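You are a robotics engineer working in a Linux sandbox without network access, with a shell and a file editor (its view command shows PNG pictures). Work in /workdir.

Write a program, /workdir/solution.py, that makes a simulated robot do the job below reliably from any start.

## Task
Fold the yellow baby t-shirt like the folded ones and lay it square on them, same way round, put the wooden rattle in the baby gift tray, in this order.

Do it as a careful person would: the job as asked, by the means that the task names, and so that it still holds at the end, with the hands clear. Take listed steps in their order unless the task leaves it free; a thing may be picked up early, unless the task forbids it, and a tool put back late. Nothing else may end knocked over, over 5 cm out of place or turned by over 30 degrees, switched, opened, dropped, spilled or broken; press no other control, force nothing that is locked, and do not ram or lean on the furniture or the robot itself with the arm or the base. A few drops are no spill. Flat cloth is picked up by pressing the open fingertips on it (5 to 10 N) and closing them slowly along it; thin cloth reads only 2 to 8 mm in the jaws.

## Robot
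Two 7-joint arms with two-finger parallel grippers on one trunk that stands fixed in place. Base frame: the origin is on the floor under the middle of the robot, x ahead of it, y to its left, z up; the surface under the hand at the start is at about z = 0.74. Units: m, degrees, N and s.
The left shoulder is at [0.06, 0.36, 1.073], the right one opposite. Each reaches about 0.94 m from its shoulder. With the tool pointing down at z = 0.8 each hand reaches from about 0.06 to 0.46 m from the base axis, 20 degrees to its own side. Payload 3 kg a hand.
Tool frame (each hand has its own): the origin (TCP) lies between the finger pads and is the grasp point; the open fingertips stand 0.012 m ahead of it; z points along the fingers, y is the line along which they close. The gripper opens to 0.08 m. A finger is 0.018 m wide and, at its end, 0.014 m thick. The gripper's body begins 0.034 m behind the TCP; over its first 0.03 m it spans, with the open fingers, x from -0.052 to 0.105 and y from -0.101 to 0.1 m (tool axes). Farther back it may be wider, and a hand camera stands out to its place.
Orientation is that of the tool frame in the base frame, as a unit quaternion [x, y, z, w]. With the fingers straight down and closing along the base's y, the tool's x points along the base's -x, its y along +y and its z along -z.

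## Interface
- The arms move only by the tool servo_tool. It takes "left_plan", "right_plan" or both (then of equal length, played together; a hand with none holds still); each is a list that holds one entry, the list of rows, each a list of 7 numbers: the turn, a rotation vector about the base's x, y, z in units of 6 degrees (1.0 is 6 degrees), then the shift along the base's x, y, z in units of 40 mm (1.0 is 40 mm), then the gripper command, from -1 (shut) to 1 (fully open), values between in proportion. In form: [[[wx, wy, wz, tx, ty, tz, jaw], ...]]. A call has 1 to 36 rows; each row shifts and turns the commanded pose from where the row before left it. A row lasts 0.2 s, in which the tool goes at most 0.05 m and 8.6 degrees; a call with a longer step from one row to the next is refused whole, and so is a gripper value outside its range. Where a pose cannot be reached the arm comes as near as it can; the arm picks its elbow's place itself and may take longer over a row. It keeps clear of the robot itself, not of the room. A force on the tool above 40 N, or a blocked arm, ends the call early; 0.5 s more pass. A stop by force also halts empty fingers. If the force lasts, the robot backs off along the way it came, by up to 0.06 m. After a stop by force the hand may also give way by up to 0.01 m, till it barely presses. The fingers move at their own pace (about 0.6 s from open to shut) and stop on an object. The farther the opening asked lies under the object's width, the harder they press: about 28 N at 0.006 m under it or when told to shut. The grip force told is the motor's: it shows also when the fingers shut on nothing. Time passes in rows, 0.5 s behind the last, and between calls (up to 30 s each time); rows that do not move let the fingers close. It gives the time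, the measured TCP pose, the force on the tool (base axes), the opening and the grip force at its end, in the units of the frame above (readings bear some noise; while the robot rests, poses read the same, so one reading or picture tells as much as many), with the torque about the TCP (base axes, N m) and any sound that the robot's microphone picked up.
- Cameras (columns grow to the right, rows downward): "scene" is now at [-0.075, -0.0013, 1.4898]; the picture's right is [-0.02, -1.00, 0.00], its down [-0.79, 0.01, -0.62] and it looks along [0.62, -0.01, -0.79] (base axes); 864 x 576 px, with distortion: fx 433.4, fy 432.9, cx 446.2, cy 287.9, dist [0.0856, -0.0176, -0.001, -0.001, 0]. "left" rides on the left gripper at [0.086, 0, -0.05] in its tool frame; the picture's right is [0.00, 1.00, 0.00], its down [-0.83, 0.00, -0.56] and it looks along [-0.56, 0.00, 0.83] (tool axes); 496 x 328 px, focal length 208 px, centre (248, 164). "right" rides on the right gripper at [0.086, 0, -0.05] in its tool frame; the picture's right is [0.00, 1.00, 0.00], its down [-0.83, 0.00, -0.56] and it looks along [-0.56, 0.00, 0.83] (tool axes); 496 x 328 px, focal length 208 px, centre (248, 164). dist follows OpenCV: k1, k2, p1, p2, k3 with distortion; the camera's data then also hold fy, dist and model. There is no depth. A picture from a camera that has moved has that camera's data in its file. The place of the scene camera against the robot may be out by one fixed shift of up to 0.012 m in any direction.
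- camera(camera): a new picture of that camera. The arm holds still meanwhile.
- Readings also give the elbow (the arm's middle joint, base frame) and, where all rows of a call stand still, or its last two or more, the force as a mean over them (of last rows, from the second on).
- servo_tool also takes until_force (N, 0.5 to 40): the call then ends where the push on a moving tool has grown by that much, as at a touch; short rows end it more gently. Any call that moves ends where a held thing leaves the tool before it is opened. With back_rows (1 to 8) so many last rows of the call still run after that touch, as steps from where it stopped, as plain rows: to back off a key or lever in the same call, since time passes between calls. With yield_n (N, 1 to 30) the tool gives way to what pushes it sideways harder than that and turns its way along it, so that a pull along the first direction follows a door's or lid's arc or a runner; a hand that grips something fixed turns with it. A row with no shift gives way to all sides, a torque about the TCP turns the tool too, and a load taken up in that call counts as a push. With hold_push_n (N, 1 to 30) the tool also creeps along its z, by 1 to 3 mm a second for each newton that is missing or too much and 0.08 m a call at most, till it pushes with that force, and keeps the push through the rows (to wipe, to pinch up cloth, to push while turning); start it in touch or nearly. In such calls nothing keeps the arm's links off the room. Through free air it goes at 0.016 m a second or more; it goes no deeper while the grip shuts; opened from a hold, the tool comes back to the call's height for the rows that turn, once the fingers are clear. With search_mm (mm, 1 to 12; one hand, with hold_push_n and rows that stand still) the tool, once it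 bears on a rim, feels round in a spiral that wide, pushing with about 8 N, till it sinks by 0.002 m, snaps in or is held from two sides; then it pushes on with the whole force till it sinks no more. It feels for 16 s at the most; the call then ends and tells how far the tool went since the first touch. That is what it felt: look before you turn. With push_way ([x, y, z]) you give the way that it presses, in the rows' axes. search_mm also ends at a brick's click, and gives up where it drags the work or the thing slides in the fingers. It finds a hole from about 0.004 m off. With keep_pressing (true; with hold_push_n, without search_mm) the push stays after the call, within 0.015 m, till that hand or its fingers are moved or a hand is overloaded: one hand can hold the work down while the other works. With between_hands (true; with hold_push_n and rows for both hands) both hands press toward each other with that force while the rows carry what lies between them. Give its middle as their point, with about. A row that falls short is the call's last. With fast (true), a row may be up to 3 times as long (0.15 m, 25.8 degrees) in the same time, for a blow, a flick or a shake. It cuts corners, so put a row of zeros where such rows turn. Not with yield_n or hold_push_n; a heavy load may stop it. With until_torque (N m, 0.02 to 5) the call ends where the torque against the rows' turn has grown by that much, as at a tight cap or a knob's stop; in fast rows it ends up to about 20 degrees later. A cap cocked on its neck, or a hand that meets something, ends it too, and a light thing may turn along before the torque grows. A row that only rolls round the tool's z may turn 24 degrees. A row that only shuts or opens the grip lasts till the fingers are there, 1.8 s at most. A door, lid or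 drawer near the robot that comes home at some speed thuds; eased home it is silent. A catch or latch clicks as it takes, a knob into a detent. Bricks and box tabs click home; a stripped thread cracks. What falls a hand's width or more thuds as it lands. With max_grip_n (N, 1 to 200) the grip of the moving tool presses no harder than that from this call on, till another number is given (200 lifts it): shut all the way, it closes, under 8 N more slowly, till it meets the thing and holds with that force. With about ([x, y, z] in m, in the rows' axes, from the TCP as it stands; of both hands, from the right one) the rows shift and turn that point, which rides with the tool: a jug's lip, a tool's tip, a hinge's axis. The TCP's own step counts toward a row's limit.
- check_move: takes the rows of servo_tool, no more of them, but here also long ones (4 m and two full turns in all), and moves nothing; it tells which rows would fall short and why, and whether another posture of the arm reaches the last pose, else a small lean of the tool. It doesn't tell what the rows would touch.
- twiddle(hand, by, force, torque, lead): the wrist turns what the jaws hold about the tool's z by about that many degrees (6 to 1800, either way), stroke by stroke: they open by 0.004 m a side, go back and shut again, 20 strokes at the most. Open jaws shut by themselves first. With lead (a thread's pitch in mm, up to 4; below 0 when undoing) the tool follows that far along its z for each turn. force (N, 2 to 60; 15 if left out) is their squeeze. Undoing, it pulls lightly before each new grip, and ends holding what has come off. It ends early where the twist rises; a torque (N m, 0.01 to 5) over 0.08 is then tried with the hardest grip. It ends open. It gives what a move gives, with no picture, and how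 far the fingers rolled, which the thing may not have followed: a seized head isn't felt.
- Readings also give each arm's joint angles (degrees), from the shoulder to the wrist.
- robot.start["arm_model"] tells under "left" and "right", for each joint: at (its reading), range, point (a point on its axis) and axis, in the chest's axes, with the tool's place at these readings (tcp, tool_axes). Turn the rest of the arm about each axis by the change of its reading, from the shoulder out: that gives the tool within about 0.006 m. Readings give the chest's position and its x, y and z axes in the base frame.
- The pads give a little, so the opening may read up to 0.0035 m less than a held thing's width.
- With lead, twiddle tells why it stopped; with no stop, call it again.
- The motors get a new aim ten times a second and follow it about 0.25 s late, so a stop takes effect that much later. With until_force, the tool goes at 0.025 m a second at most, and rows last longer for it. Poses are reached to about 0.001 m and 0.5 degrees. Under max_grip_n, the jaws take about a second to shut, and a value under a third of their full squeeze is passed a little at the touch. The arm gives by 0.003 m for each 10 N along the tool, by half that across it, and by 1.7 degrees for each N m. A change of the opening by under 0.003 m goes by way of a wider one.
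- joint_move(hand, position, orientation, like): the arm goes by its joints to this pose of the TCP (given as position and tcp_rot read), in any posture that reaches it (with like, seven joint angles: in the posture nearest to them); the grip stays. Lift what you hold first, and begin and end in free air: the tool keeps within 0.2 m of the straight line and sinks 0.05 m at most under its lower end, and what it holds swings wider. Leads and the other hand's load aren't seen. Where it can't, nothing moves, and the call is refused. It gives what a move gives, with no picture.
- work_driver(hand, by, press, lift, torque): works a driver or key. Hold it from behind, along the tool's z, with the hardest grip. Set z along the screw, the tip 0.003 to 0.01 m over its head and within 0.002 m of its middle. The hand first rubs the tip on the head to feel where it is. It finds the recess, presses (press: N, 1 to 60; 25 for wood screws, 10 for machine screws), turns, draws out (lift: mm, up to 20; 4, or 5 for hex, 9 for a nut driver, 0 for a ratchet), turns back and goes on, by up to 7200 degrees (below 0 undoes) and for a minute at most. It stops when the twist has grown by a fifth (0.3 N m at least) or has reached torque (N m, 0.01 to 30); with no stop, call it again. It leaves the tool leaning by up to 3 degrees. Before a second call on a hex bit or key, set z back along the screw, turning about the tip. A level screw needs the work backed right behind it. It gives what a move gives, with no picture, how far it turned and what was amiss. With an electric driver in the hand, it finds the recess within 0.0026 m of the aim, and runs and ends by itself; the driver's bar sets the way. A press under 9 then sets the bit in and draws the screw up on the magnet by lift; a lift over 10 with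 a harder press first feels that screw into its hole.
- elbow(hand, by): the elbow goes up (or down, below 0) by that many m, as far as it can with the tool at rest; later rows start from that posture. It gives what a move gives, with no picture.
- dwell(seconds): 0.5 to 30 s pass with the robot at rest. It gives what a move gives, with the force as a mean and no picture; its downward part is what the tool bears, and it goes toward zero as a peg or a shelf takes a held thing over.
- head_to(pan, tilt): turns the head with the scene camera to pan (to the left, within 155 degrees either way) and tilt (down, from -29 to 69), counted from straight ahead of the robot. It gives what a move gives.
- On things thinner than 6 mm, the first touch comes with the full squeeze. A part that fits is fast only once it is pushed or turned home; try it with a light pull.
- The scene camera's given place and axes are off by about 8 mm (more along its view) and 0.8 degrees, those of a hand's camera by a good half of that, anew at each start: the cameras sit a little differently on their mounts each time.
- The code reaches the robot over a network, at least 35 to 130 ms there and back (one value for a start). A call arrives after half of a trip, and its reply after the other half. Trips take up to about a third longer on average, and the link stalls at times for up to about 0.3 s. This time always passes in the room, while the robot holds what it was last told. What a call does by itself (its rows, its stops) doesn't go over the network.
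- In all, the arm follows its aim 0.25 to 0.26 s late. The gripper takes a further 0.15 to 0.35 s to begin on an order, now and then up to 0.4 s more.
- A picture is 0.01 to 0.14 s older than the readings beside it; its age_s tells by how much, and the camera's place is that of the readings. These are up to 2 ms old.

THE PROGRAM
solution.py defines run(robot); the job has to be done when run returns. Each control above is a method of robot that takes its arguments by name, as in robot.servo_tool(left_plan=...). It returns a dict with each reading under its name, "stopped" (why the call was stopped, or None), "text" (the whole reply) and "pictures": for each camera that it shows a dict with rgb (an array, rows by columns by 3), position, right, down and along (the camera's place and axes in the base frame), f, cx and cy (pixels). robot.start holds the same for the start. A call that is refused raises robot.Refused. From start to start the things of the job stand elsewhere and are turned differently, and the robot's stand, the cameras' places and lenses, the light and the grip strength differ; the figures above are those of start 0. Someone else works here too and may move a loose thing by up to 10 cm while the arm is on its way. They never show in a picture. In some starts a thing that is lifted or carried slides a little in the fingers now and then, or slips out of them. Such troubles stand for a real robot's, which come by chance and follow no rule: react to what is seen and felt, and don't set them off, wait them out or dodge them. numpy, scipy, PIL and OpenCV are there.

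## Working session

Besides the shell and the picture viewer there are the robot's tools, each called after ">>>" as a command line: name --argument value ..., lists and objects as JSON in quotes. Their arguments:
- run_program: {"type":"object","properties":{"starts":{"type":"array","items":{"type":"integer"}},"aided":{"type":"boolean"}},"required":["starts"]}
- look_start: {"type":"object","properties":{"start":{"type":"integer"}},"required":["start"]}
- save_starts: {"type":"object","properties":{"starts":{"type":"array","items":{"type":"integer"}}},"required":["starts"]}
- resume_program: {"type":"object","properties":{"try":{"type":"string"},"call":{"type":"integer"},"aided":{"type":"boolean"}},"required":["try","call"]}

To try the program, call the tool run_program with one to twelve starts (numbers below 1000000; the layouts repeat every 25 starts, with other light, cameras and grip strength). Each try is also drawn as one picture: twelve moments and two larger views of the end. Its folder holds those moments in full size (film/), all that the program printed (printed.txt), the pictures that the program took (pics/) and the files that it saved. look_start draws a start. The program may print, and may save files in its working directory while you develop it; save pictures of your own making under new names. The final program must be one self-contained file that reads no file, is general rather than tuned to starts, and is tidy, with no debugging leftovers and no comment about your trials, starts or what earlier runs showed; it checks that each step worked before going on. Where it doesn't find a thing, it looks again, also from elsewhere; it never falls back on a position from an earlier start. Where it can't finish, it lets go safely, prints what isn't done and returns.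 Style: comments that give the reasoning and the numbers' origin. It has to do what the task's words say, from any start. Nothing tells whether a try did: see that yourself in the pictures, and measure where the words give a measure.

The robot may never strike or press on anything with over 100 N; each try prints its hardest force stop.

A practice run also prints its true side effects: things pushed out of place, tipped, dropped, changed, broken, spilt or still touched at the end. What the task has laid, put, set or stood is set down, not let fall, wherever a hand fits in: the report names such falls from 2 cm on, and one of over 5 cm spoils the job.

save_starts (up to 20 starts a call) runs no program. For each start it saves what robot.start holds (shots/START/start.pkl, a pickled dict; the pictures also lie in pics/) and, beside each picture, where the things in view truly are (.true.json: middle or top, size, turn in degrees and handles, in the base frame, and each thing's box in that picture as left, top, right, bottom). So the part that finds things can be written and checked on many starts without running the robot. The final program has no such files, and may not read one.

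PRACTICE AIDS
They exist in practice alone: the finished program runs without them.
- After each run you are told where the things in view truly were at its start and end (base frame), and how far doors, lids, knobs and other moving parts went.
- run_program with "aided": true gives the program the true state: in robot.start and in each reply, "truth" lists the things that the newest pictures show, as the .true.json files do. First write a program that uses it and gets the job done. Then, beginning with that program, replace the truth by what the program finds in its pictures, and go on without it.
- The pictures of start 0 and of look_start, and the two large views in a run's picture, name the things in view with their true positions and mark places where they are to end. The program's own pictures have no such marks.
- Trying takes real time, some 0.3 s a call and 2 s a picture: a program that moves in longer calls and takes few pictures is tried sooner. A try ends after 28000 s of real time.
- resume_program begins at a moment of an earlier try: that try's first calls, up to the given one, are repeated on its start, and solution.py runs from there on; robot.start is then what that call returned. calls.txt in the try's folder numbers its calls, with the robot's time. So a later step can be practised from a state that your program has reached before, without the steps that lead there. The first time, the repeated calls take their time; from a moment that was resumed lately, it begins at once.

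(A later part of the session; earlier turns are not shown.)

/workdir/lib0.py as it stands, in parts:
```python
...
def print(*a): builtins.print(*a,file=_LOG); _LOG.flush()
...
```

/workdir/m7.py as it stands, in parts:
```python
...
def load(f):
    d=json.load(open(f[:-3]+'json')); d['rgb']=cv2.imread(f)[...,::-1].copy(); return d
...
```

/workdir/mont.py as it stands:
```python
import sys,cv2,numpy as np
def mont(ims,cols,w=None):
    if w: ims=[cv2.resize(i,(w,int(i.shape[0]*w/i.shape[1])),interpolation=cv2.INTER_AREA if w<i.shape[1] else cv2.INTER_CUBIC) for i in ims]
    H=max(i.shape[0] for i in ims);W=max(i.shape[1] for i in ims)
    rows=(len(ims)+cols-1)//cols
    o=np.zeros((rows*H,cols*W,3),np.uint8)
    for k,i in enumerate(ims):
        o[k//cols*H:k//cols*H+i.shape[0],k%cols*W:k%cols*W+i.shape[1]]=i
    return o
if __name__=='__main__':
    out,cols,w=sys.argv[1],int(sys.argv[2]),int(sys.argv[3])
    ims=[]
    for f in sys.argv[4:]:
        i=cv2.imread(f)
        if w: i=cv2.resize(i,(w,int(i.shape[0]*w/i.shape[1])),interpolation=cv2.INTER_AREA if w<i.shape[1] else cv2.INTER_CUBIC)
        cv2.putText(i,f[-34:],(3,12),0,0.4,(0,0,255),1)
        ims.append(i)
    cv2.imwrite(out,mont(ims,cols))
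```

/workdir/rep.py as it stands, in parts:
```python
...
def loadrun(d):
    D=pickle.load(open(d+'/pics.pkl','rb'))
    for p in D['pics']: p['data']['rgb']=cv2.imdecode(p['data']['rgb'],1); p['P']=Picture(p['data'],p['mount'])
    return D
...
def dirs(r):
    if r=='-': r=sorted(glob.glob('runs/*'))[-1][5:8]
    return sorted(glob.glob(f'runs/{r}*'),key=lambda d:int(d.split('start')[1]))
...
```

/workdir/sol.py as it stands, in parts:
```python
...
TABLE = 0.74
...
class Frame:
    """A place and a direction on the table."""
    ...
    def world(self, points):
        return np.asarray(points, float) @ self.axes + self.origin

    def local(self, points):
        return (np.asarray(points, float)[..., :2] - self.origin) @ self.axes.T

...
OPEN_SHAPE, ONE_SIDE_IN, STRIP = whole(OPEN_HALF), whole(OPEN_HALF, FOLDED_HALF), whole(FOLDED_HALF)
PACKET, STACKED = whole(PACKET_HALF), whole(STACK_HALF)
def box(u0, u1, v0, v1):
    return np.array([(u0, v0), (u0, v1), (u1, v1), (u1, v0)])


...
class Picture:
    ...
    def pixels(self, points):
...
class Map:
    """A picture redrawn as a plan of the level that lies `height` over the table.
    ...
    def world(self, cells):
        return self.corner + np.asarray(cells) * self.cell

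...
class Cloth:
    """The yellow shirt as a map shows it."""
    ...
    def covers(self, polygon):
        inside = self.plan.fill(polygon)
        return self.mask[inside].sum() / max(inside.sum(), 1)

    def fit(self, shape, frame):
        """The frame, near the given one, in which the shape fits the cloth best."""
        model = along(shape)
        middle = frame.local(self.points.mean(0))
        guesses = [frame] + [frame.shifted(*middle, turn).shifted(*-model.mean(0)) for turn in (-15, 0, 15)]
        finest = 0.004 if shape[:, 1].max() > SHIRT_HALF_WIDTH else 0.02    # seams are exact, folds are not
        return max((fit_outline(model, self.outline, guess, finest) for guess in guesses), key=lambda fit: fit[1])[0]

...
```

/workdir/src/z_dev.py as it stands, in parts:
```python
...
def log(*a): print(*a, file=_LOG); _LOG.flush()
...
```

View /workdir/v/c.jpg

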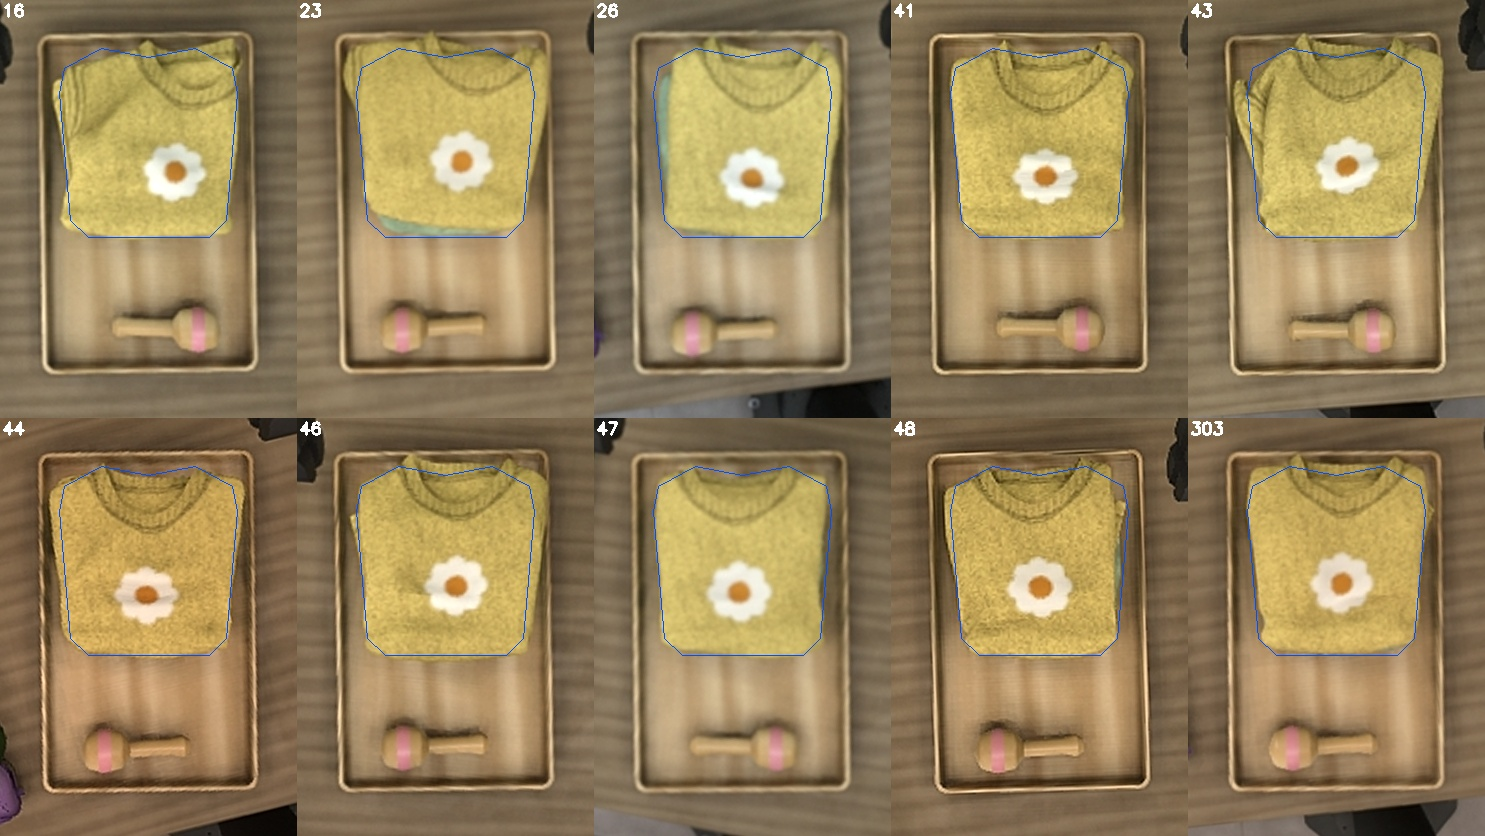

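```bash
cd /workdir && f=$(find shots -name '*scene*.true.json' | head -1); echo $f; python3 -c "
import json,sys
d=json.load(open('$f'))
for t in (d if isinstance(d,list) else d.get('things',d)): print(json.dumps(t)[:700])
"; cat src/z_dev.py
```

```text
shots/3/pics/000_scene.true.json
{"name": "yellow baby t-shirt", "centre": [0.539, -0.177, 0.761], "corners": [[0.468, -0.267, 0.755], [0.645, -0.251, 0.744], [0.565, -0.099, 0.767], [0.487, -0.085, 0.75]], "top_z": 0.802, "own_corners": [[0.479, -0.258, 0.742], [0.529, -0.241, 0.761], [0.634, -0.254, 0.743], [0.499, -0.085, 0.741]], "lies_open": 0.27, "neck": [0.626, -0.204, 0.748], "box": [500, 258, 578, 324]}
{"name": "wooden rattle", "centre": [0.826, 0.136, 0.76], "size": [0.108, 0.04, 0.04], "yaw": 147.0, "tilt": 0, "foot_top_z": [0.74, 0.78], "box": [413, 197, 440, 218]}
{"name": "tray", "top": [0.482, 0.084, 0.745], "size": [0.205, 0.33], "yaw": -96.0}
{"name": "long lavender rose", "centre": [0.696, 0.268, 0.754], "size": [0.05, 0.05, 0.699], "yaw": 180.0, "tilt": 88, "foot_top_z": [0.718, 0.79], "box": [333, 165, 398, 340]}
{"name": "folded baby t-shirt", "centre": [0.536, 0.078, 0.775], "size": [0.163, 0.178, 0.02], "yaw": -95.0, "tilt": 0, "foot_top_z": [0.765, 0.785], "box": [405, 249, 470, 305]}
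{"name": "short lavender rose", "centre": [0.574, 0.312, 0.754], "size": [0.05, 0.05, 0.499], "yaw": 0.0, "tilt": 87, "foot_top_z": [0.718, 0.79], "box": [322, 196, 377, 348]}
{"name": "folded baby t-shirt", "centre": [0.536, 0.074, 0.755], "size": [0.163, 0.178, 0.02], "yaw": -96.0, "tilt": 0, "foot_top_z": [0.743, 0.767], "box": [404, 272, 470, 311]}
{"name": "long lavender rose", "centre": [0.696, 0.357, 0.754], "size": [0.05, 0.05, 0.699], "yaw": 180.0, "tilt": 88, "foot_top_z": [0.718, 0.79], "box": [294, 178, 366, 337]}
{"name": "baby gift tray", "centre": [0.482, 0.084, 0.751], "size": [0.215, 0.34, 0.022], "yaw": -96.0, "tilt": 0, "foot_top_z": [0.74, 0.762], "box": [370, 243, 484, 368]}
{"name": "short lavender rose", "centre": [0.574, 0.402, 0.754], "size": [0.05, 0.05, 0.499], "yaw": 0.0, "tilt": 87, "foot_top_z": [0.718, 0.79], "box": [282, 193, 347, 346]}
{"name": "short lavender rose", "centre": [0.574, 0.462, 0.754], "size": [0.05, 0.05, 0.499], "yaw": 0.0, "tilt": 87, "foot_top_z": [0.718, 0.79], "box": [254, 191, 328, 344]}
{"name": "short lavender rose", "centre": [0.574, 0.522, 0.754], "size": [0.05, 0.05, 0.499], "yaw": 0.0, "tilt": 87, "foot_top_z": [0.718, 0.79], "box": [227, 190, 308, 342]}


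# ======== development wrapper
import pickle, time, traceback, functools
np.set_printoptions(precision=3, suppress=True, linewidth=200)
_LOG = open('log.txt', 'w'); _PICS = []; _STK = []
def log(*a): print(*a, file=_LOG); _LOG.flush()
Frame.__repr__ = lambda s: 'F(%.3f,%.3f,%.1f)' % (*s.origin, s.angle)
_call = Arms.call; _N = [0]
def call(s, control, **k):
    r = _call(s, control, **k); _N[0] += 1
    for l in r['text'].split('\n'):
        if not l.startswith(('left_', 'right_', 'time', 'chest', 'head pan', 'taken', 'left joints', 'right joints', 'stops so far', 'stopped in')) and 'as was asked' not in l: log('  TXT', _N[0], l[:300])
    if control == 'camera':
        _PICS.append(dict(n=_N[0], cam=k['camera'], tag='/'.join(_STK), data=r['pictures'][k['camera']], truth=r.get('truth'), mount=_J[0].mounts[k['camera']]))
        for t in r.get('truth') or []:
            if 'own_corners' in t and k['camera'] != 'scene' and _J[0].bench and not {'open_up', 'see_stack', 'rattle', 'pinch', 'turn_in'} & set(_STK):
                f = _J[0].stack if t['centre'][2] > 0.78 else _J[0].bench
                log('  true', _N[0], *['(%d,%d,%d)' % (*np.round(1000 * f.local(p)), round(1000 * (p[2] - TABLE))) for p in t['own_corners'] + [t['neck']]], 'top', round(t['top_z'] - TABLE, 3), t['lies_open'])
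    elif 'left_position' in r:
        log('   .', _N[0], 't', r['time'], '/'.join(_STK[-2:]), *[f"| {h[0]} {np.array(r[h+'_position'])} F{r[h+'_wrist_force']} w{r[h+'_grip_width']} g{r[h+'_grasp_force']} q{np.round(r[h+'_joint angles']).astype(int).tolist()}" for h in HANDS if h + '_plan' in k])
    return r
Arms.call = call; _J = []
_init = Job.__init__
def init(s, robot): _init(s, robot); _J.append(s)
Job.__init__ = init
_tinit = Trouble.__init__
def tinit(s, *a): Exception.__init__(s, *a); log('TROUBLE', _N[0], '/'.join(_STK), *a)
Trouble.__init__ = tinit
def traced(name, f):
    def g(s, *a, **k):
        _STK.append(name)
        if name not in ('pinch', 'see_shirt', 'lies_open', 'see_stack'): log('>', _N[0], name, *[x for x in a if isinstance(x, (Frame, str))])
        try:
            r = f(s, *a, **k)
            if name == 'open_up': log('  bench', s.bench, s.spread_bench, 'stack', s.stack, 'tray', s.tray)
            if name == 'short_sleeves': log('  open', r, getattr(s, 'cover', ''))
            return r
        finally:
            _STK.pop()
            if name == 'pinch': log('  pinched', _N[0], *[(h[0], s.arms.position(h).round(4).tolist()[2], s.arms.width(h), s.arms.reading[h + '_grasp_force']) for h in a[1]])
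    return g
for _n in 'survey pinch spread turn_over short_sleeves brush_out see_shirt see_stack fold_side turn_in fold_up carry rattle shake_out twist open_up'.split():
    if hasattr(Job, _n): setattr(Job, _n, traced(_n, getattr(Job, _n)))
_fs = find_sleeve
def find_sleeve(c, f, side):
    r = _fs(c, f, side)
    if not r[1]: log('  sleeve short', _N[0], side, '/'.join(_STK))
    return r
_run = run
def run(robot):
    t0 = time.time()
    try: _run(robot)
    except Exception: log(*traceback.format_exc().strip().split('\n')[-4:])
    finally:
        log('END', _N[0], 'real', round(time.time() - t0))
        for p in _PICS: p['data'] = dict(p['data'], rgb=cv2.imencode('.png', np.asarray(p['data']['rgb']))[1])
        pickle.dump(dict(pics=_PICS, job={k: (v.origin, v.angle) if isinstance(v, Frame) else v for k, v in vars(_J[0]).items() if k in ('mounts', 'stack', 'tray', 'bench')}), open('pics.pkl', 'wb'))

_POS = {0: [0.5839, 0.2941, 1.0589, 0.5642, -0.2495, 0.9918, 0.4334, 0.4462, 0.2879], 1: [0.5522, 0.3072, 1.0206, 0.4974, -0.185, 1.0432, 0.384, 0.4462, 0.2879], 2: [0.4542, 0.4466, 1.0268, 0.6174, -0.0373, 1.0915, 0.3736, 0.4462, 0.2879], 3: [0.6252, 0.1977, 1.0019, 0.4644, -0.2481, 1.0612, 0.3731, 0.4462, 0.2879], 4: [0.5452, 0.2665, 0.9951, 0.5938, -0.2263, 1.0321, 0.4081, 0.4462, 0.2879], 5: [0.642, 0.2162, 1.0693, 0.539, -0.3383, 1.0701, 0.386, 0.4462, 0.2879], 6: [0.4783, 0.2045, 1.0335, 0.5759, -0.2809, 1.0718, 0.3839, 0.4462, 0.2879], 7: [0.6768, 0.1352, 1.0234, 0.5362, -0.3189, 1.093, 0.4386, 0.4462, 0.2879], 8: [0.5947, 0.3636, 1.0995, 0.6197, -0.1673, 1.0293, 0.3472, 0.4462, 0.2879], 9: [0.521, 0.2241, 1.0041, 0.4395, -0.2712, 1.01, 0.3931, 0.4462, 0.2879], 10: [0.6185, 0.2141, 1.0745, 0.5384, -0.2311, 1.078, 0.3242, 0.4462, 0.2879], 11: [0.6274, 0.2452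, 0.9924, 0.5558, -0.3664, 1.0692, 0.3107, 0.4462, 0.2879], 12: [0.4707, 0.2654, 1.0227, 0.6238, -0.2906, 1.0101, 0.4086, 0.4462, 0.2879], 13: [0.557, 0.2825, 1.0813, 0.5416, -0.1903, 1.089, 0.416, 0.4462, 0.2879], 14: [0.59, 0.1693, 1.0405, 0.5239, -0.2635, 1.0433, 0.3864, 0.4462, 0.2879], 25: [0.5777, 0.3156, 1.0313, 0.5026, -0.2149, 1.0341, 0.4063, 0.4462, 0.2879], 26: [0.6359, 0.2856, 1.0627, 0.575, -0.2626, 1.0658, 0.3299, 0.4462, 0.2879], 27: [0.5678, 0.4037, 1.028, 0.4837, -0.0393, 1.0189, 0.3199, 0.4462, 0.2879], 28: [0.5893, 0.2264, 1.0386, 0.5132, -0.2337, 1.0776, 0.355, 0.4462, 0.2879], 29: [0.4861, 0.2392, 1.0784, 0.5242, -0.2191, 1.0897, 0.357, 0.4462, 0.2879], 30: [0.4725, 0.2076, 1.0875, 0.5404, -0.2694, 1.0088, 0.3733, 0.4462, 0.2879], 31: [0.5764, 0.1824, 1.0399, 0.579, -0.2671, 1.0784, 0.414, 0.4462, 0.2879], 32: [0.6748, 0.1476, 1.0387, 0.4785, -0.3723, 1.0045, 0.3537, 0.4462, 0.2879], 33: [0.5262, 0.3629, 1.0248, 0.5363, -0.183, 1.0858, 0.3723, 0.4462, 0.2879], 34: [0.6341, 0.2895, 1.0547, 0.5166, -0.2272, 1.0102, 0.4382, 0.4462, 0.2879], 35: [0.5162, 0.1829, 1.0541, 0.4952, -0.2728, 1.0735, 0.4025, 0.4462, 0.2879], 36: [0.5368, 0.1149, 1.0709, 0.4577, -0.2362, 1.07, 0.3761, 0.4462, 0.2879], 37: [0.5079, 0.2991, 1.037, 0.6352, -0.1885, 1.0641, 0.3075, 0.4462, 0.2879], 38: [0.5963, 0.2512, 0.9932, 0.5865, -0.243, 1.0209, 0.3443, 0.4462, 0.2879], 39: [0.5357, 0.2663, 1.0002, 0.6269, -0.2392, 1.0241, 0.4356, 0.4462, 0.2879]}
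def which_start(robot):
    c = robot.start['pictures']['scene']
    p = np.concatenate([robot.start['left_position'], robot.start['right_position'], [c['f'] / 1000, c['cx'] / 1000, c['cy'] / 1000]])
    n = min(_POS, key=lambda n: np.abs(p - _POS[n]).sum())
    return n if np.abs(p - _POS[n]).sum() < 0.01 else -100
```

```bash
cd /workdir && cat > t33.py <<'E'
import glob,sys,re
for r in sys.argv[1:]:
  for f in sorted(glob.glob('runs/%s_*/log.txt'%r)):
    s=''
    for l in open(f):
        if l.startswith('>'):
            n=l.split()[2]
            s+={'spread':'S','turn_over':' T','brush_out':'b','shake_out':'K','fold_side':' F','carry':'C','fold_up':'U'}.get(n,'')
        if 'sleeve short' in l: s+='(%s%s)'%(l.split()[3],'!' if 'fold_side' in l else '')
        if l.startswith('TROUBLE'): s+='#'
    if '(' in s: print(f[5:-8],s)
E
python3 t33.py 040 041 042 043 044 047 048 049 052 054; ls runs/04[0-9]*/log.txt runs/05*/log.txt | wc -l; cat m8.py; cat rep.py
```

```text
040_start50 S T(1)b F FUC
040_start51 S T(1)b F FUC
040_start52 S T(1)b F FUC
040_start53 S T(1)b F FUC
040_start54 S T(1)b(-1)b F FUC
040_start55 S T(-1)b F(-1!) FU#U#UC
040_start56 S T(1)b(-1)b F(-1!) F# T#
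040_start57 S T(1)b F FUC
040_start62 S T(1)b F FUC
040_start63 S T(1)b(-1)b F(-1!) FUC
040_start64 S T(1)b F FUC
042_start100 S T(1)b(-1)b F(-1!) FUC
042_start1004 S T(1)b(-1)b F(-1!) F(1!)UC
042_start2005 S T(1)b(-1)b F(-1!) FUC
042_start3006 S T(1)b(-1)b F(-1!) F(1!)UC
042_start4013 S T(1)b(-1)b F(-1!) F(1!)UC
042_start50029 S T(1)b(-1)b F F(1!)UC
042_start55 S T(-1)b F(-1!) FUC
042_start56 S T(1)b(-1)b F(-1!) F(1!)UC
042_start60030 S T(1)b(-1)b F(-1!) F(1!)UC
042_start700031 S T(1)b(-1)b F(-1!) F(1!)UC
042_start800038 S T(1)b(-1)b F F(1!)UC
042_start81 S T(-1)b F(-1!) FUC
043_start1004 S T(1)b F FUC
043_start2005 S T(-1)b F(-1!) FUC##K#
043_start50029 S T(1)b(-1)b F FUC
043_start9001 S T(1)b F F(1!)UC
043_start9007 S T(1)b F FUC
044_start203 S T T TKS T TK T T T(1)b
044_start204 S T T TKS T# T# T TK T(1)b(1) T(1)b(1) T
044_start208 S T T TKS TKS T T# T(1)b
044_start210 S T T TKSSSSS T T(1)b
044_start212 S T T TKSS TKS T(1)b
047_start25 S T(1)(1) T(1)b(-1)b F FUC#K#K#K#
047_start26 S T(1)b(-1)b F FU#SKSSSSS TSS TKS T(1)b(1)# T
047_start27 S T(-1)b F F#SKSSKSS T(1)b(-1)b(1) T(1)b(-1)b F FUC
047_start28 S T(1)b(-1)b(1) T(1)b(-1)b(-1) T(1)b(-1)b F(-1!) FUC#C#KSSSS TKS T(-1)b
047_start29 S T#S T(1)(1) T F FUC
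047_start30 S T(-1)b F FUC#
047_start32 S T(-1)b F# F(-1!) FUC
047_start36 S T F FUC##KS TSSSS TKSS T F F(1!)UC
048_start27 S T(-1)b F FUC##K#K#K#K#
048_start303 S T(-1)b F FUC
048_start304 S T(1)b F FUC
048_start305 S T(-1)b F FUC
048_start306 S T(1)(1) T(1)b F FUC
048_start309 S T(1)b F FUC
048_start312 S T(1)b F FUC
049_start25 S T(1)b F FUC#K#KSKS
049_start26 S T(1)(1) T(-1)b F FUCC
049_start30 S T(-1)b F FUC##
049_start34 S T(1)b F FUC#C
049_start35 S T(1)b F FUCC
049_start37 S T(1)(-1)b(1) T(-1)b F FUCC#KS
049_start38 S T(1)b(-1)b F FUC###
052_start405 S T(-1)b F FUC
052_start430 S T(-1)b F FUC
052_start455 S T(-1)b F FUC
052_start480 S T(-1)b F FUC
054_start16 S T(-1)b(-1) T(-1)b(-1) T(-1)b F(-1!) FUC
054_start26 S T(1)(1) T(-1)b F FUC
054_start44 S T(1)b F FUC
054_start46 S T(1)b F FUC
054_start47 S T(1)b F FUC
114
# steps of clean runs: right camera's high views
from m7 import *
rows=[]
for n in sys.argv[2].split(','):
    d='runs/%s_start%s'%(sys.argv[1],n); fs=sorted(glob.glob(d+'/pics/*_right.png'))[1:]
    mount=fit_mount([load(f) for f in fs[:4]]); ims=[]
    for f in fs[7:]:
        P=Picture(load(f),mount)
        if P.position[2]<1.08: continue
        c=Cloth(Map(P,0.008,P.position[:2],0.3)); m=Map(P,0.008,c.middle,0.215,0.00135)
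        im=m.sample(m.points,TABLE+0.008)[0][::-1,::-1,::-1]; im=np.clip(im*(215/np.percentile(im[...,2],95)),0,255).astype(np.uint8).copy()
        cv2.putText(im,n+' '+f[-13:-10],(2,14),0,0.5,(255,255,255),1); ims.append(im)
    rows+=[np.hstack(ims[k:k+6]) for k in range(0,len(ims),6)]
W=max(r.shape[1] for r in rows); cv2.imwrite('v/c.jpg',np.vstack([np.pad(r,((0,1),(0,W-r.shape[1]),(0,0))) for r in rows]))
import sys,glob,pickle,re
from sol import *
from mont import mont
def loadrun(d):
    D=pickle.load(open(d+'/pics.pkl','rb'))
    for p in D['pics']: p['data']['rgb']=cv2.imdecode(p['data']['rgb'],1); p['P']=Picture(p['data'],p['mount'])
    return D
def orth(P,cen,half,h,N):
    g=np.linspace(half,-half,N); X,Y=np.meshgrid(cen[0]+g,cen[1]+g,indexing='ij'); x,y=P.pixels(np.dstack([X,Y,X*0+TABLE+h]))
    return cv2.remap(P.data['rgb'],x.astype('f'),y.astype('f'),cv2.INTER_CUBIC)[:,:,::-1].copy()
def dirs(r):
    if r=='-': r=sorted(glob.glob('runs/*'))[-1][5:8]
    return sorted(glob.glob(f'runs/{r}*'),key=lambda d:int(d.split('start')[1]))
if __name__=='__main__':
    import os; os.system("rm -f v/c.jpg")
    rows=[];N=int(sys.argv[2]) if len(sys.argv)>2 else 220
    pat=sys.argv[3] if len(sys.argv)>3 else None
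    for d in dirs(sys.argv[1]):
        if len(sys.argv)>4 and d.split('start')[1] not in sys.argv[4].split(','): continue
        D=loadrun(d); ims=[]
        for p in D['pics']:
            P=p['P']
            if pat:
                if not re.search(pat,p['tag']+':'+p['cam']): continue
            elif p['cam']=='scene' or re.search('survey|spread|see_stack|pinch|rattle',p['tag']) or p['n']==22 or P.position[2]<1.05: continue
            if p['cam']=='scene': im=orth(P,Frame(*D['job']['bench']).world([0.17,0]),0.26,0.005,N)
            elif p['cam']=='left' and P.position[2]>1.05:
                st=Frame(*D['job']['stack']); c=st.world([-0.04,0]); im=orth(P,c,0.2,0.055,N)
                q=(c+0.2-st.world(box(-0.089,0.089,-0.0815,0.0815)))/0.4*(N-1)
                for a in q: cv2.circle(im,(int(a[1]+.5),int(a[0]+.5)),2,(0,0,255),-1)
            else: im=orth(P,P.position[:2]*0.5+0.5*P.hits(np.array([[0,0,1.]]),TABLE)[0]-[0.035,0],0.22,0.008,N)
            im=np.clip(im*(110/np.median(im[...,1])),0,255).astype(np.uint8)
            cv2.putText(im,'%s #%d %s'%(d.split('start')[1],p['n'],p['tag'][-14:]),(2,12),0,0.4,(255,255,255),1); ims.append(im)
        C=1980//N
        if ims: rows.append(mont(ims,C))
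    cv2.imwrite('v/c.jpg',np.vstack(rows))
```

```bash
cd /workdir && python3 m8.py 054 16
```

```text
(no output)
```

View /workdir/v/c.jpg

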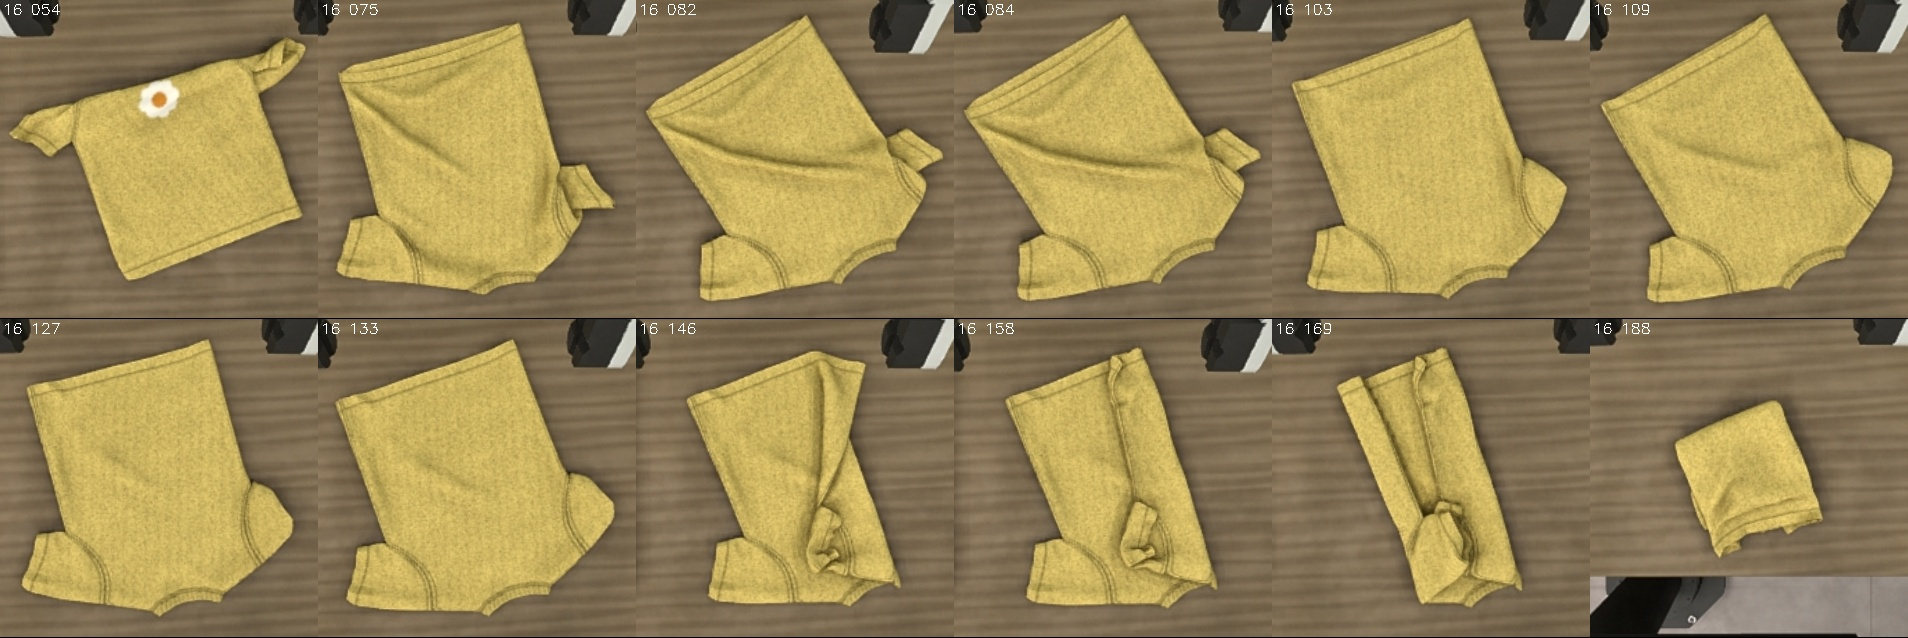

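```bash
cd /workdir && cat x.py | cut -c1-220 | head -50; grep -n "fold_side" -A14 runs/054_start16/log.txt | cut -c1-200 | head -40; sed -n 130,136p runs/054_start16/calls.txt | cut -c1-150; ls -t *.py | head -20
```

```text
106:> 106 fold_side F(0.347,-0.357,19.5)
107:  sleeve short 106 -1 fold_side
108-> 106 turn_in F(0.347,-0.357,19.5) F(0.498,-0.473,137.8)
109-   . 107 t 229.8 turn_in/pinch | r [ 0.498 -0.468  0.863] F[0.7, -0.3, 0.2] w0.0399 g0.0 q[-14, 7, 0, 145, 3, 30, -64]
110-   . 109 t 231.0 turn_in/pinch | r [ 0.5   -0.475  0.777] F[0.0, 0.6, 0.3] w0.0399 g0.1 q[-15, 22, 0, 142, 4, 19, -66]
111-   . 110 t 232.1 turn_in/pinch | r [ 0.497 -0.472  0.762] F[0.3, -0.2, 0.0] w0.0399 g0.1 q[-15, 24, 0, 143, 4, 16, -66]
112-   . 111 t 236.1 turn_in/pinch | r [ 0.497 -0.471  0.757] F[-1.6, 0.1, 10.3] w0.0073 g5.9 q[-15, 25, 1, 142, 4, 15, -66]
113-   . 112 t 237.5 turn_in/pinch | r [ 0.497 -0.471  0.757] F[0.0, 0.6, 7.0] w0.0049 g13.4 q[-15, 25, 1, 142, 4, 15, -66]
114-  pinched 112 ('r', 0.7574, 0.0049, 13.4)
115:   . 113 t 240.2 fold_side/turn_in | r [ 0.429 -0.329  0.778] F[0.0, 0.2, 0.2] w0.0045 g12.8 q[39, 17, -29, 158, 2, 10, 18]
116:   . 114 t 241.6 fold_side/turn_in | r [ 0.428 -0.326  0.768] F[-1.1, 0.2, 1.3] w0.0045 g13.3 q[36, 19, -25, 158, 4, 8, 17]
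117:   . 115 t 244.0 fold_side/turn_in | r [ 0.418 -0.302  0.879] F[-0.1, 0.8, 0.1] w0.0146 g0.1 q[53, -10, -45, 160, -28, 32, 42]
118:   . 116 t 246.4 fold_side/see_shirt | r [ 0.568 -0.243  1.051] F[-0.8, -1.3, 0.9] w0.0799 g0.1 q[50, 24, -47, 95, 18, 103, -1]
119-  true 117 (324,123,9) (300,-117,3) (69,3,16) (53,169,8) (5,-44,2) top 0.034 0.7
120:   . 118 t 248.6 fold_side/see_shirt
121-> 118 turn_in F(0.352,-0.370,22.3) F(0.656,-0.349,112.0)
122-   . 119 t 250.4 turn_in/pinch | r [ 0.653 -0.348  0.864] F[-0.9, 0.9, 1.2] w0.0399 g0.0 q[1, 25, 0, 117, 4, 39, -25]
123-   . 121 t 251.8 turn_in/pinch | r [ 0.658 -0.351  0.778] F[0.2, 0.1, 0.6] w0.0399 g0.1 q[0, 36, 0, 114, 5, 31, -26]
124-   . 122 t 253.0 turn_in/pinch | r [ 0.655 -0.349  0.763] F[-0.5, -0.3, 0.7] w0.0399 g0.1 q[0, 38, 1, 114, 5, 29, -26]
125-   . 123 t 257.8 turn_in/pinch | r [ 0.657 -0.347  0.754] F[-1.6, 1.6, 7.2] w0.0043 g7.8 q[0, 39, 1, 114, 5, 28, -26]
126-  pinched 123 ('r', 0.7542, 0.0043, 7.8)
127:   . 124 t 260.4 fold_side/turn_in | r [ 0.657 -0.293  0.775] F[0.2, -0.5, 0.4] w0.0042 g7.4 q[24, 39, -16, 111, 5, 35, 29]
128:   . 125 t 261.6 fold_side/turn_in | r [ 0.657 -0.294  0.763] F[-0.6, -0.9, 0.6] w0.0042 g7.9 q[22, 41, -15, 110, 6, 35, 28]
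129:   . 126 t 264.1 fold_side/turn_in | r [ 0.647 -0.269  0.878] F[-0.2, 0.0, 0.0] w0.0139 g0.0 q[27, 26, -18, 114, 2, 46, 32]
130:   . 127 t 266.1 fold_side/see_shirt | r [ 0.564 -0.243  1.05 ] F[1.3, -0.2, 0.3] w0.0799 g0.1 q[21, 18, -12, 97, 8, 100, 8]
131-  true 128 (325,123,9) (321,-33,22) (76,3,17) (53,169,8) (5,-44,2) top 0.031 0.68
132:> 128 fold_side F(0.352,-0.368,22.3)
133-> 128 turn_in F(0.352,-0.368,22.3) F(0.387,-0.170,262.1)
134-   . 129 t 268.5 turn_in/pinch | r [ 0.386 -0.17   0.863] F[-0.4, 0.8, 0.4] w0.0501 g0.1 q[31, -3, -1, 159, -5, 25, 43]
135-   . 131 t 270.5 turn_in/pinch | r [ 0.39  -0.169  0.779] F[0.0, -0.2, 1.0] w0.041 g0.1 q[34, 15, -4, 156, -7, 11, 46]
136-   . 132 t 272.2 turn_in/pinch | r [ 0.387 -0.171  0.763] F[0.0, -0.5, 0.2] w0.0442 g0.7 q[34, 18, -4, 156, -7, 8, 45]
137-   . 133 t 276.0 turn_in/pinch | r [ 0.388 -0.171  0.754] F[-1.1, 0.4, 5.4] w0.0018 g10.6 q[34, 20, -4, 156, -8, 6, 45]
138-  pinched 133 ('r', 0.7544, 0.0018, 10.6)
139:   . 134 t 279.3 fold_side/turn_in | r [ 0.441 -0.346  0.783] F[-0.3, 0.8, 0.2] w0.002 g10.1 q[-22, 16, 21, 154, -3, 17, -50]
140:   . 135 t 280.5 fold_side/turn_in | r [ 0.439 -0.346  0.77 ] F[0.0, 0.7, -0.3] w0.002 g10.7 q[-22, 18, 20, 154, -4, 16, -50]
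141:   . 136 t 283.2 fold_side/turn_in | r [ 0.451 -0.371  0.879] F[0.1, 0.8, -0.4] w0.012 g0.0 q[-28, -2, 26, 153, 10, 36, -62]
142:   . 137 t 285.6 fold_side/see_shirt | r [ 0.589 -0.305  1.052] F[-0.4, -0.1, 0.6] w0.0802 g0.2 q[-18, 22, 27, 91, -4, 102, 11]
143-  true 138 (332,55,8) (321,-34,22) (71,-6,12) (72,-8,33) (5,-43,2) top 0.047 0.51
144-> 138 fold_up F(0.347,-0.349,19.6)
145-   . 139 t 290.4 fold_up/pinch | l [ 0.604 -0.057  0.922] F[0.2, -0.2, 0.3] w0.0395 g0.1 q[0, 34, 38, 107, -11, 31, -30] | r [ 0.647 -0.419  0.923] F[-0.6, 0.3, -0.2] w0.0411 g0.0 q[-47, 30, 41, 1
130 268.6 s camera
131 270.5 s servo_tool
132 272.2 s servo_tool
133 276.0 s servo_tool
134 279.3 s servo_tool
135 280.5 s servo_tool
136 283.2 s servo_tool
t33.py
t32.py
t31.py
m8.py
t29.py
solution.py
sol.py
t30.py
sol_pre.py
p.py
t28.py
m7.py
t27.py
mock_lib.py
t26.py
x.py
t25.py
x_stale.py
t24.py
mock.py
```

```bash
cd /workdir && cat > t34.py <<'E'
# mean open-shirt mask in its fitted frame, mean stacked picture, with the true neck
from rep import *
from multiprocessing import Pool
S=2000
def view(P,f,h,u0,u1,v):
    U,V=np.meshgrid(np.arange(u1,u0,-1/S),np.arange(v,-v,-1/S),indexing='ij'); W=f.world(np.dstack([U,V]))
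    x,y=P.pixels(np.dstack([W,U*0+TABLE+h])); im=cv2.remap(P.data['rgb'],x.astype('f'),y.astype('f'),cv2.INTER_CUBIC)[:,:,::-1].astype('f')
    return im*(215/np.percentile(im[...,2],90))
def one(d):
    try: D=loadrun(d); f=Frame(*D['job']['bench']); st=Frame(*D['job']['stack'])
    except Exception: return None
    o={}
    for p in D['pics']:
      try:
        t=[t for t in p['truth'] or [] if 'neck' in t]
        if not t: continue
        n=np.array(t[0]['neck'])
        if p['cam']=='right' and p['tag'].endswith('see_shirt') and 'S' not in o:
            c=Cloth(Map(p['P'],0.008,f.world([.17,0]),0.3))
            if 'fold_up' in p['tag']: pass
            elif 'fold_side' in p['tag']:
                side=-1 if c.covers(f.world(box(.05,.14,.1,.14)))>.5 else 1
                f=c.fit(ONE_SIDE_IN if side<0 else STRIP,f)
                if side>0: o['L']=view(p['P'],f,0.008,-0.03,0.36,0.11),f.local(n)
            else: f=c.fit(OPEN_SHAPE,Frame(*D['job']['bench'])); o['O']=view(p['P'],f,0.008,-0.03,0.36,0.22),f.local(n)
        if p['cam']=='left' and p['tag']=='carry' and 'S' not in o:
            o['S']=view(p['P'],st,0.06,-0.26,0.13,0.12),st.local(n)
      except Exception: pass
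    return o if len(o)==3 else None
with Pool(4) as P: R=[r for r in P.map(one,[d for r in sys.argv[1:] for d in dirs(r)]) if r]
ims=[]
for k,sh,u1,v in (('O',OPEN_SHAPE,.36,.22),('L',STRIP,.36,.11),('S',STACKED,.13,.12)):
    im=np.clip(np.mean([r[k][0] for r in R],0),0,255).astype(np.uint8)[:780]
    cv2.polylines(im,[np.int32(((u1,v)-sh)*S)[:,::-1].copy()],1,(255,80,0)); cv2.line(im,(int(v*S),0),(int(v*S),800),(255,80,0))
    for r in R: q=np.int32(((u1,v)-r[k][1])*S); cv2.circle(im,(int(q[1]),int(q[0])),1,(0,0,255),-1)
    ims.append(im)
cv2.imwrite('v/c.jpg',np.hstack(ims))
E
python3 t34.py 054 052 048
```

```text
(no output)
```

View /workdir/v/c.jpg

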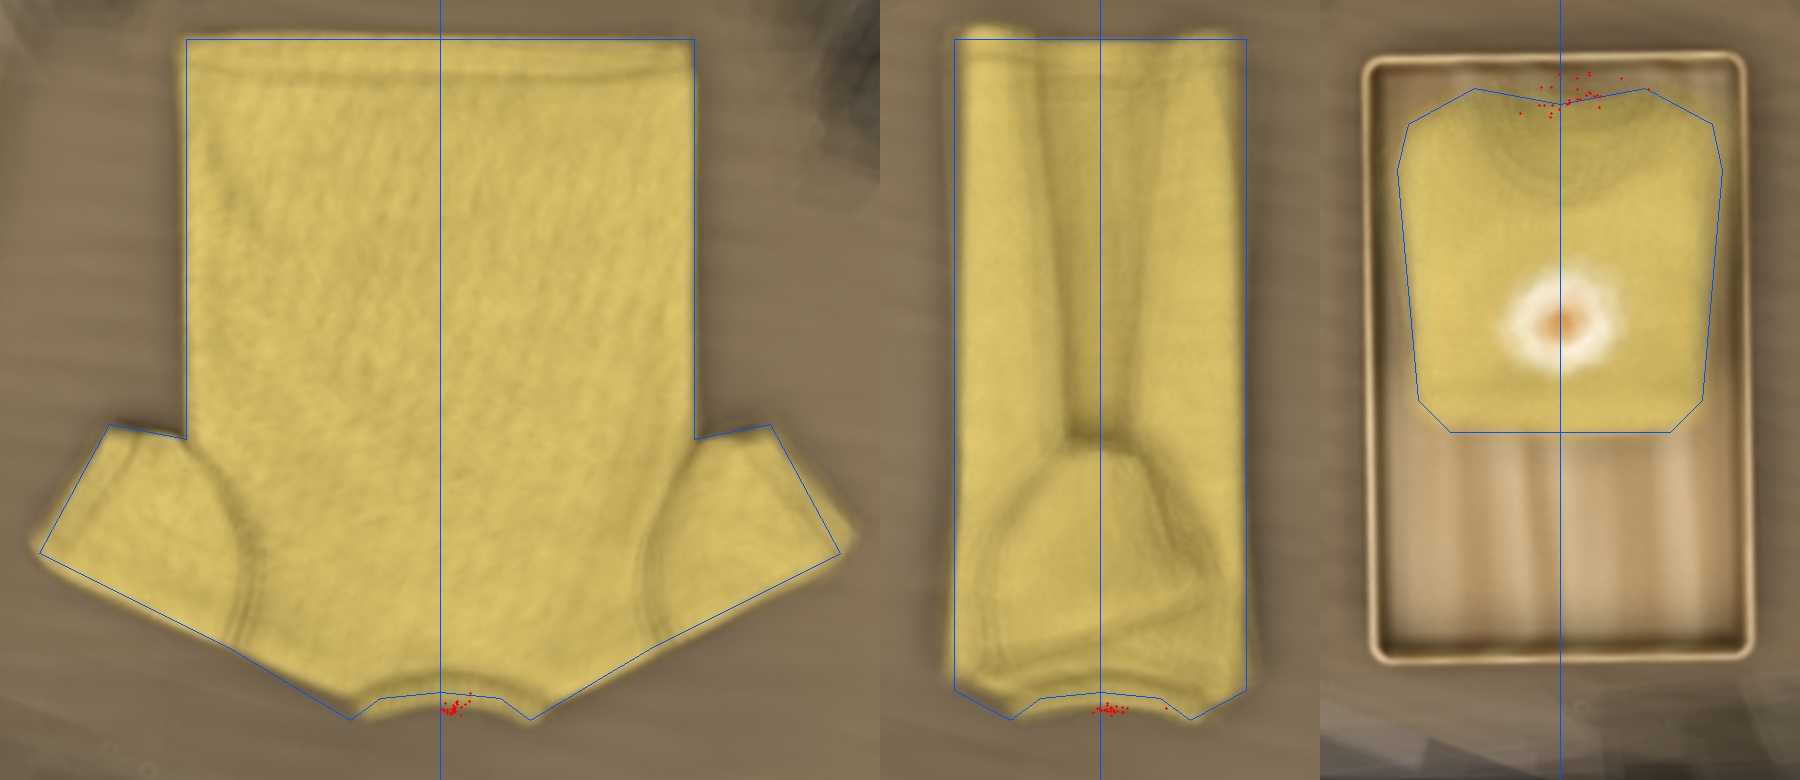

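```bash
cd /workdir && diff <(cat old/src_052/*.py) runs/051_start405/solution.py | tail -30 | cut -c1-260; sed -n 103,108p runs/054_start16/calls.txt; python3 -c "
import pickle
print(pickle.load(open('runs/054_start16/pics.pkl','rb'))['job'])
print(pickle.load(open('runs/047_start28/pics.pkl','rb'))['job'])"; grep -n "^>" runs/047_start28/log.txt | head -30; ls shots
```

```text
<     return g
< for _n in 'survey pinch spread turn_over short_sleeves brush_out see_shirt see_stack fold_side turn_in fold_up carry rattle shake_out twist open_up'.split():
<     if hasattr(Job, _n): setattr(Job, _n, traced(_n, getattr(Job, _n)))
< _fs = find_sleeve
< def find_sleeve(c, f, side):
<     r = _fs(c, f, side)
<     if not r[1]: log('  sleeve short', _N[0], side, '/'.join(_STK))
<     return r
< _run = run
< def run(robot):
<     t0 = time.time()
<     try: _run(robot)
<     except Exception: log(*traceback.format_exc().strip().split('\n')[-4:])
<     finally:
<         log('END', _N[0], 'real', round(time.time() - t0))
<         for p in _PICS: p['data'] = dict(p['data'], rgb=cv2.imencode('.png', np.asarray(p['data']['rgb']))[1])
<         pickle.dump(dict(pics=_PICS, job={k: (v.origin, v.angle) if isinstance(v, Frame) else v for k, v in vars(_J[0]).items() if k in ('mounts', 'stack', 'tray', 'bench')}), open('pics.pkl', 'wb'))
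< 
< _POS = {0: [0.5839, 0.2941, 1.0589, 0.5642, -0.2495, 0.9918, 0.4334, 0.4462, 0.2879], 1: [0.5522, 0.3072, 1.0206, 0.4974, -0.185, 1.0432, 0.384, 0.4462, 0.2879], 2: [0.4542, 0.4466, 1.0268, 0.6174, -0.0373, 1.0915, 0.3736, 0.4462, 0.2879], 3: [0.6252, 0.1977
< def which_start(robot):
<     c = robot.start['pictures']['scene']
<     p = np.concatenate([robot.start['left_position'], robot.start['right_position'], [c['f'] / 1000, c['cx'] / 1000, c['cy'] / 1000]])
<     n = min(_POS, key=lambda n: np.abs(p - _POS[n]).sum())
<     return n if np.abs(p - _POS[n]).sum() < 0.01 else -100
---
>     print(robot.start['text'])
>     for c in ('left','scene'):
>         r=robot.camera(camera=c)
>     for t in r.get('truth') or []:
>         if 'tray' in t['name']: print(t)
103 221.5 s servo_tool
104 225.1 s servo_tool
105 227.4 s servo_tool
106 227.5 s camera
107 229.8 s servo_tool
108 229.8 s camera
{'mounts': {'left': array([0.0026857 , 0.00528578, 0.00214979, 0.00513632, 0.00473914,
       0.0010486 ]), 'right': array([ 0.00094534, -0.0033076 ,  0.00133409, -0.00364852, -0.00101677,
        0.00285279]), 'scene': array([0.00186886, 0.00508417, 0.00061223, 0.        , 0.        ,
       0.        ])}, 'stack': (array([0.57389155, 0.07163077]), 1.013277595610036), 'tray': (array([0.51885524, 0.07169732]), 2.013277595610036), 'bench': (array([ 0.34743845, -0.33935329]), 16.5)}
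{'mounts': {'left': array([-0.00580356,  0.00024445,  0.00479571, -0.00148076,  0.00124193,
       -0.00421944]), 'right': array([-0.00135917,  0.00181387,  0.00729632,  0.00328968, -0.00155966,
       -0.00110285]), 'scene': array([ 0.01667121, -0.00945592,  0.0016216 ,  0.        ,  0.        ,
        0.        ])}, 'stack': (array([0.53533795, 0.07683544]), -6.127207590202245), 'tray': (array([0.48173275, 0.08365327]), -5.127207590202245), 'bench': (array([ 0.34689553, -0.31935617]), 15.0)}
2:> 0 survey
14:> 23 open_up
17:> 27 spread
34:> 43 turn_over F(0.757,-0.227,-158.9)
51:> 58 brush_out F(0.406,-0.121,79.7)
60:> 65 brush_out F(0.441,-0.404,-64.8)
67:> 70 turn_over F(0.338,-0.216,-3.3)
84:> 85 brush_out F(0.401,-0.123,79.0)
91:> 90 brush_out F(0.502,-0.468,-46.1)
98:> 95 turn_over F(0.368,-0.390,27.8)
115:> 110 brush_out F(0.408,-0.118,78.0)
122:> 115 brush_out F(0.506,-0.464,-47.1)
128:> 120 fold_side F(0.361,-0.354,21.7)
130:> 120 turn_in F(0.361,-0.354,21.7) F(0.517,-0.465,140.0)
143:> 132 turn_in F(0.359,-0.360,22.8) F(0.670,-0.347,121.3)
154:> 142 fold_side F(0.367,-0.365,24.0)
155:> 142 turn_in F(0.367,-0.365,24.0) F(0.395,-0.167,263.8)
166:> 152 fold_up F(0.365,-0.359,22.3)
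183:> 168 carry F(0.366,-0.360,22.0)
213:> 197 carry F(0.474,-0.097,-6.9)
254:> 239 open_up
255:> 239 shake_out
270:> 253 open_up
273:> 257 spread
293:> 276 open_up
296:> 280 spread
313:> 296 open_up
316:> 300 spread
334:> 317 open_up
337:> 321 spread
0
1
10
11
12
13
14
2
25
26
27
28
29
3
30
31
32
33
34
35
36
37
38
39
4
5
6
7
8
9
```

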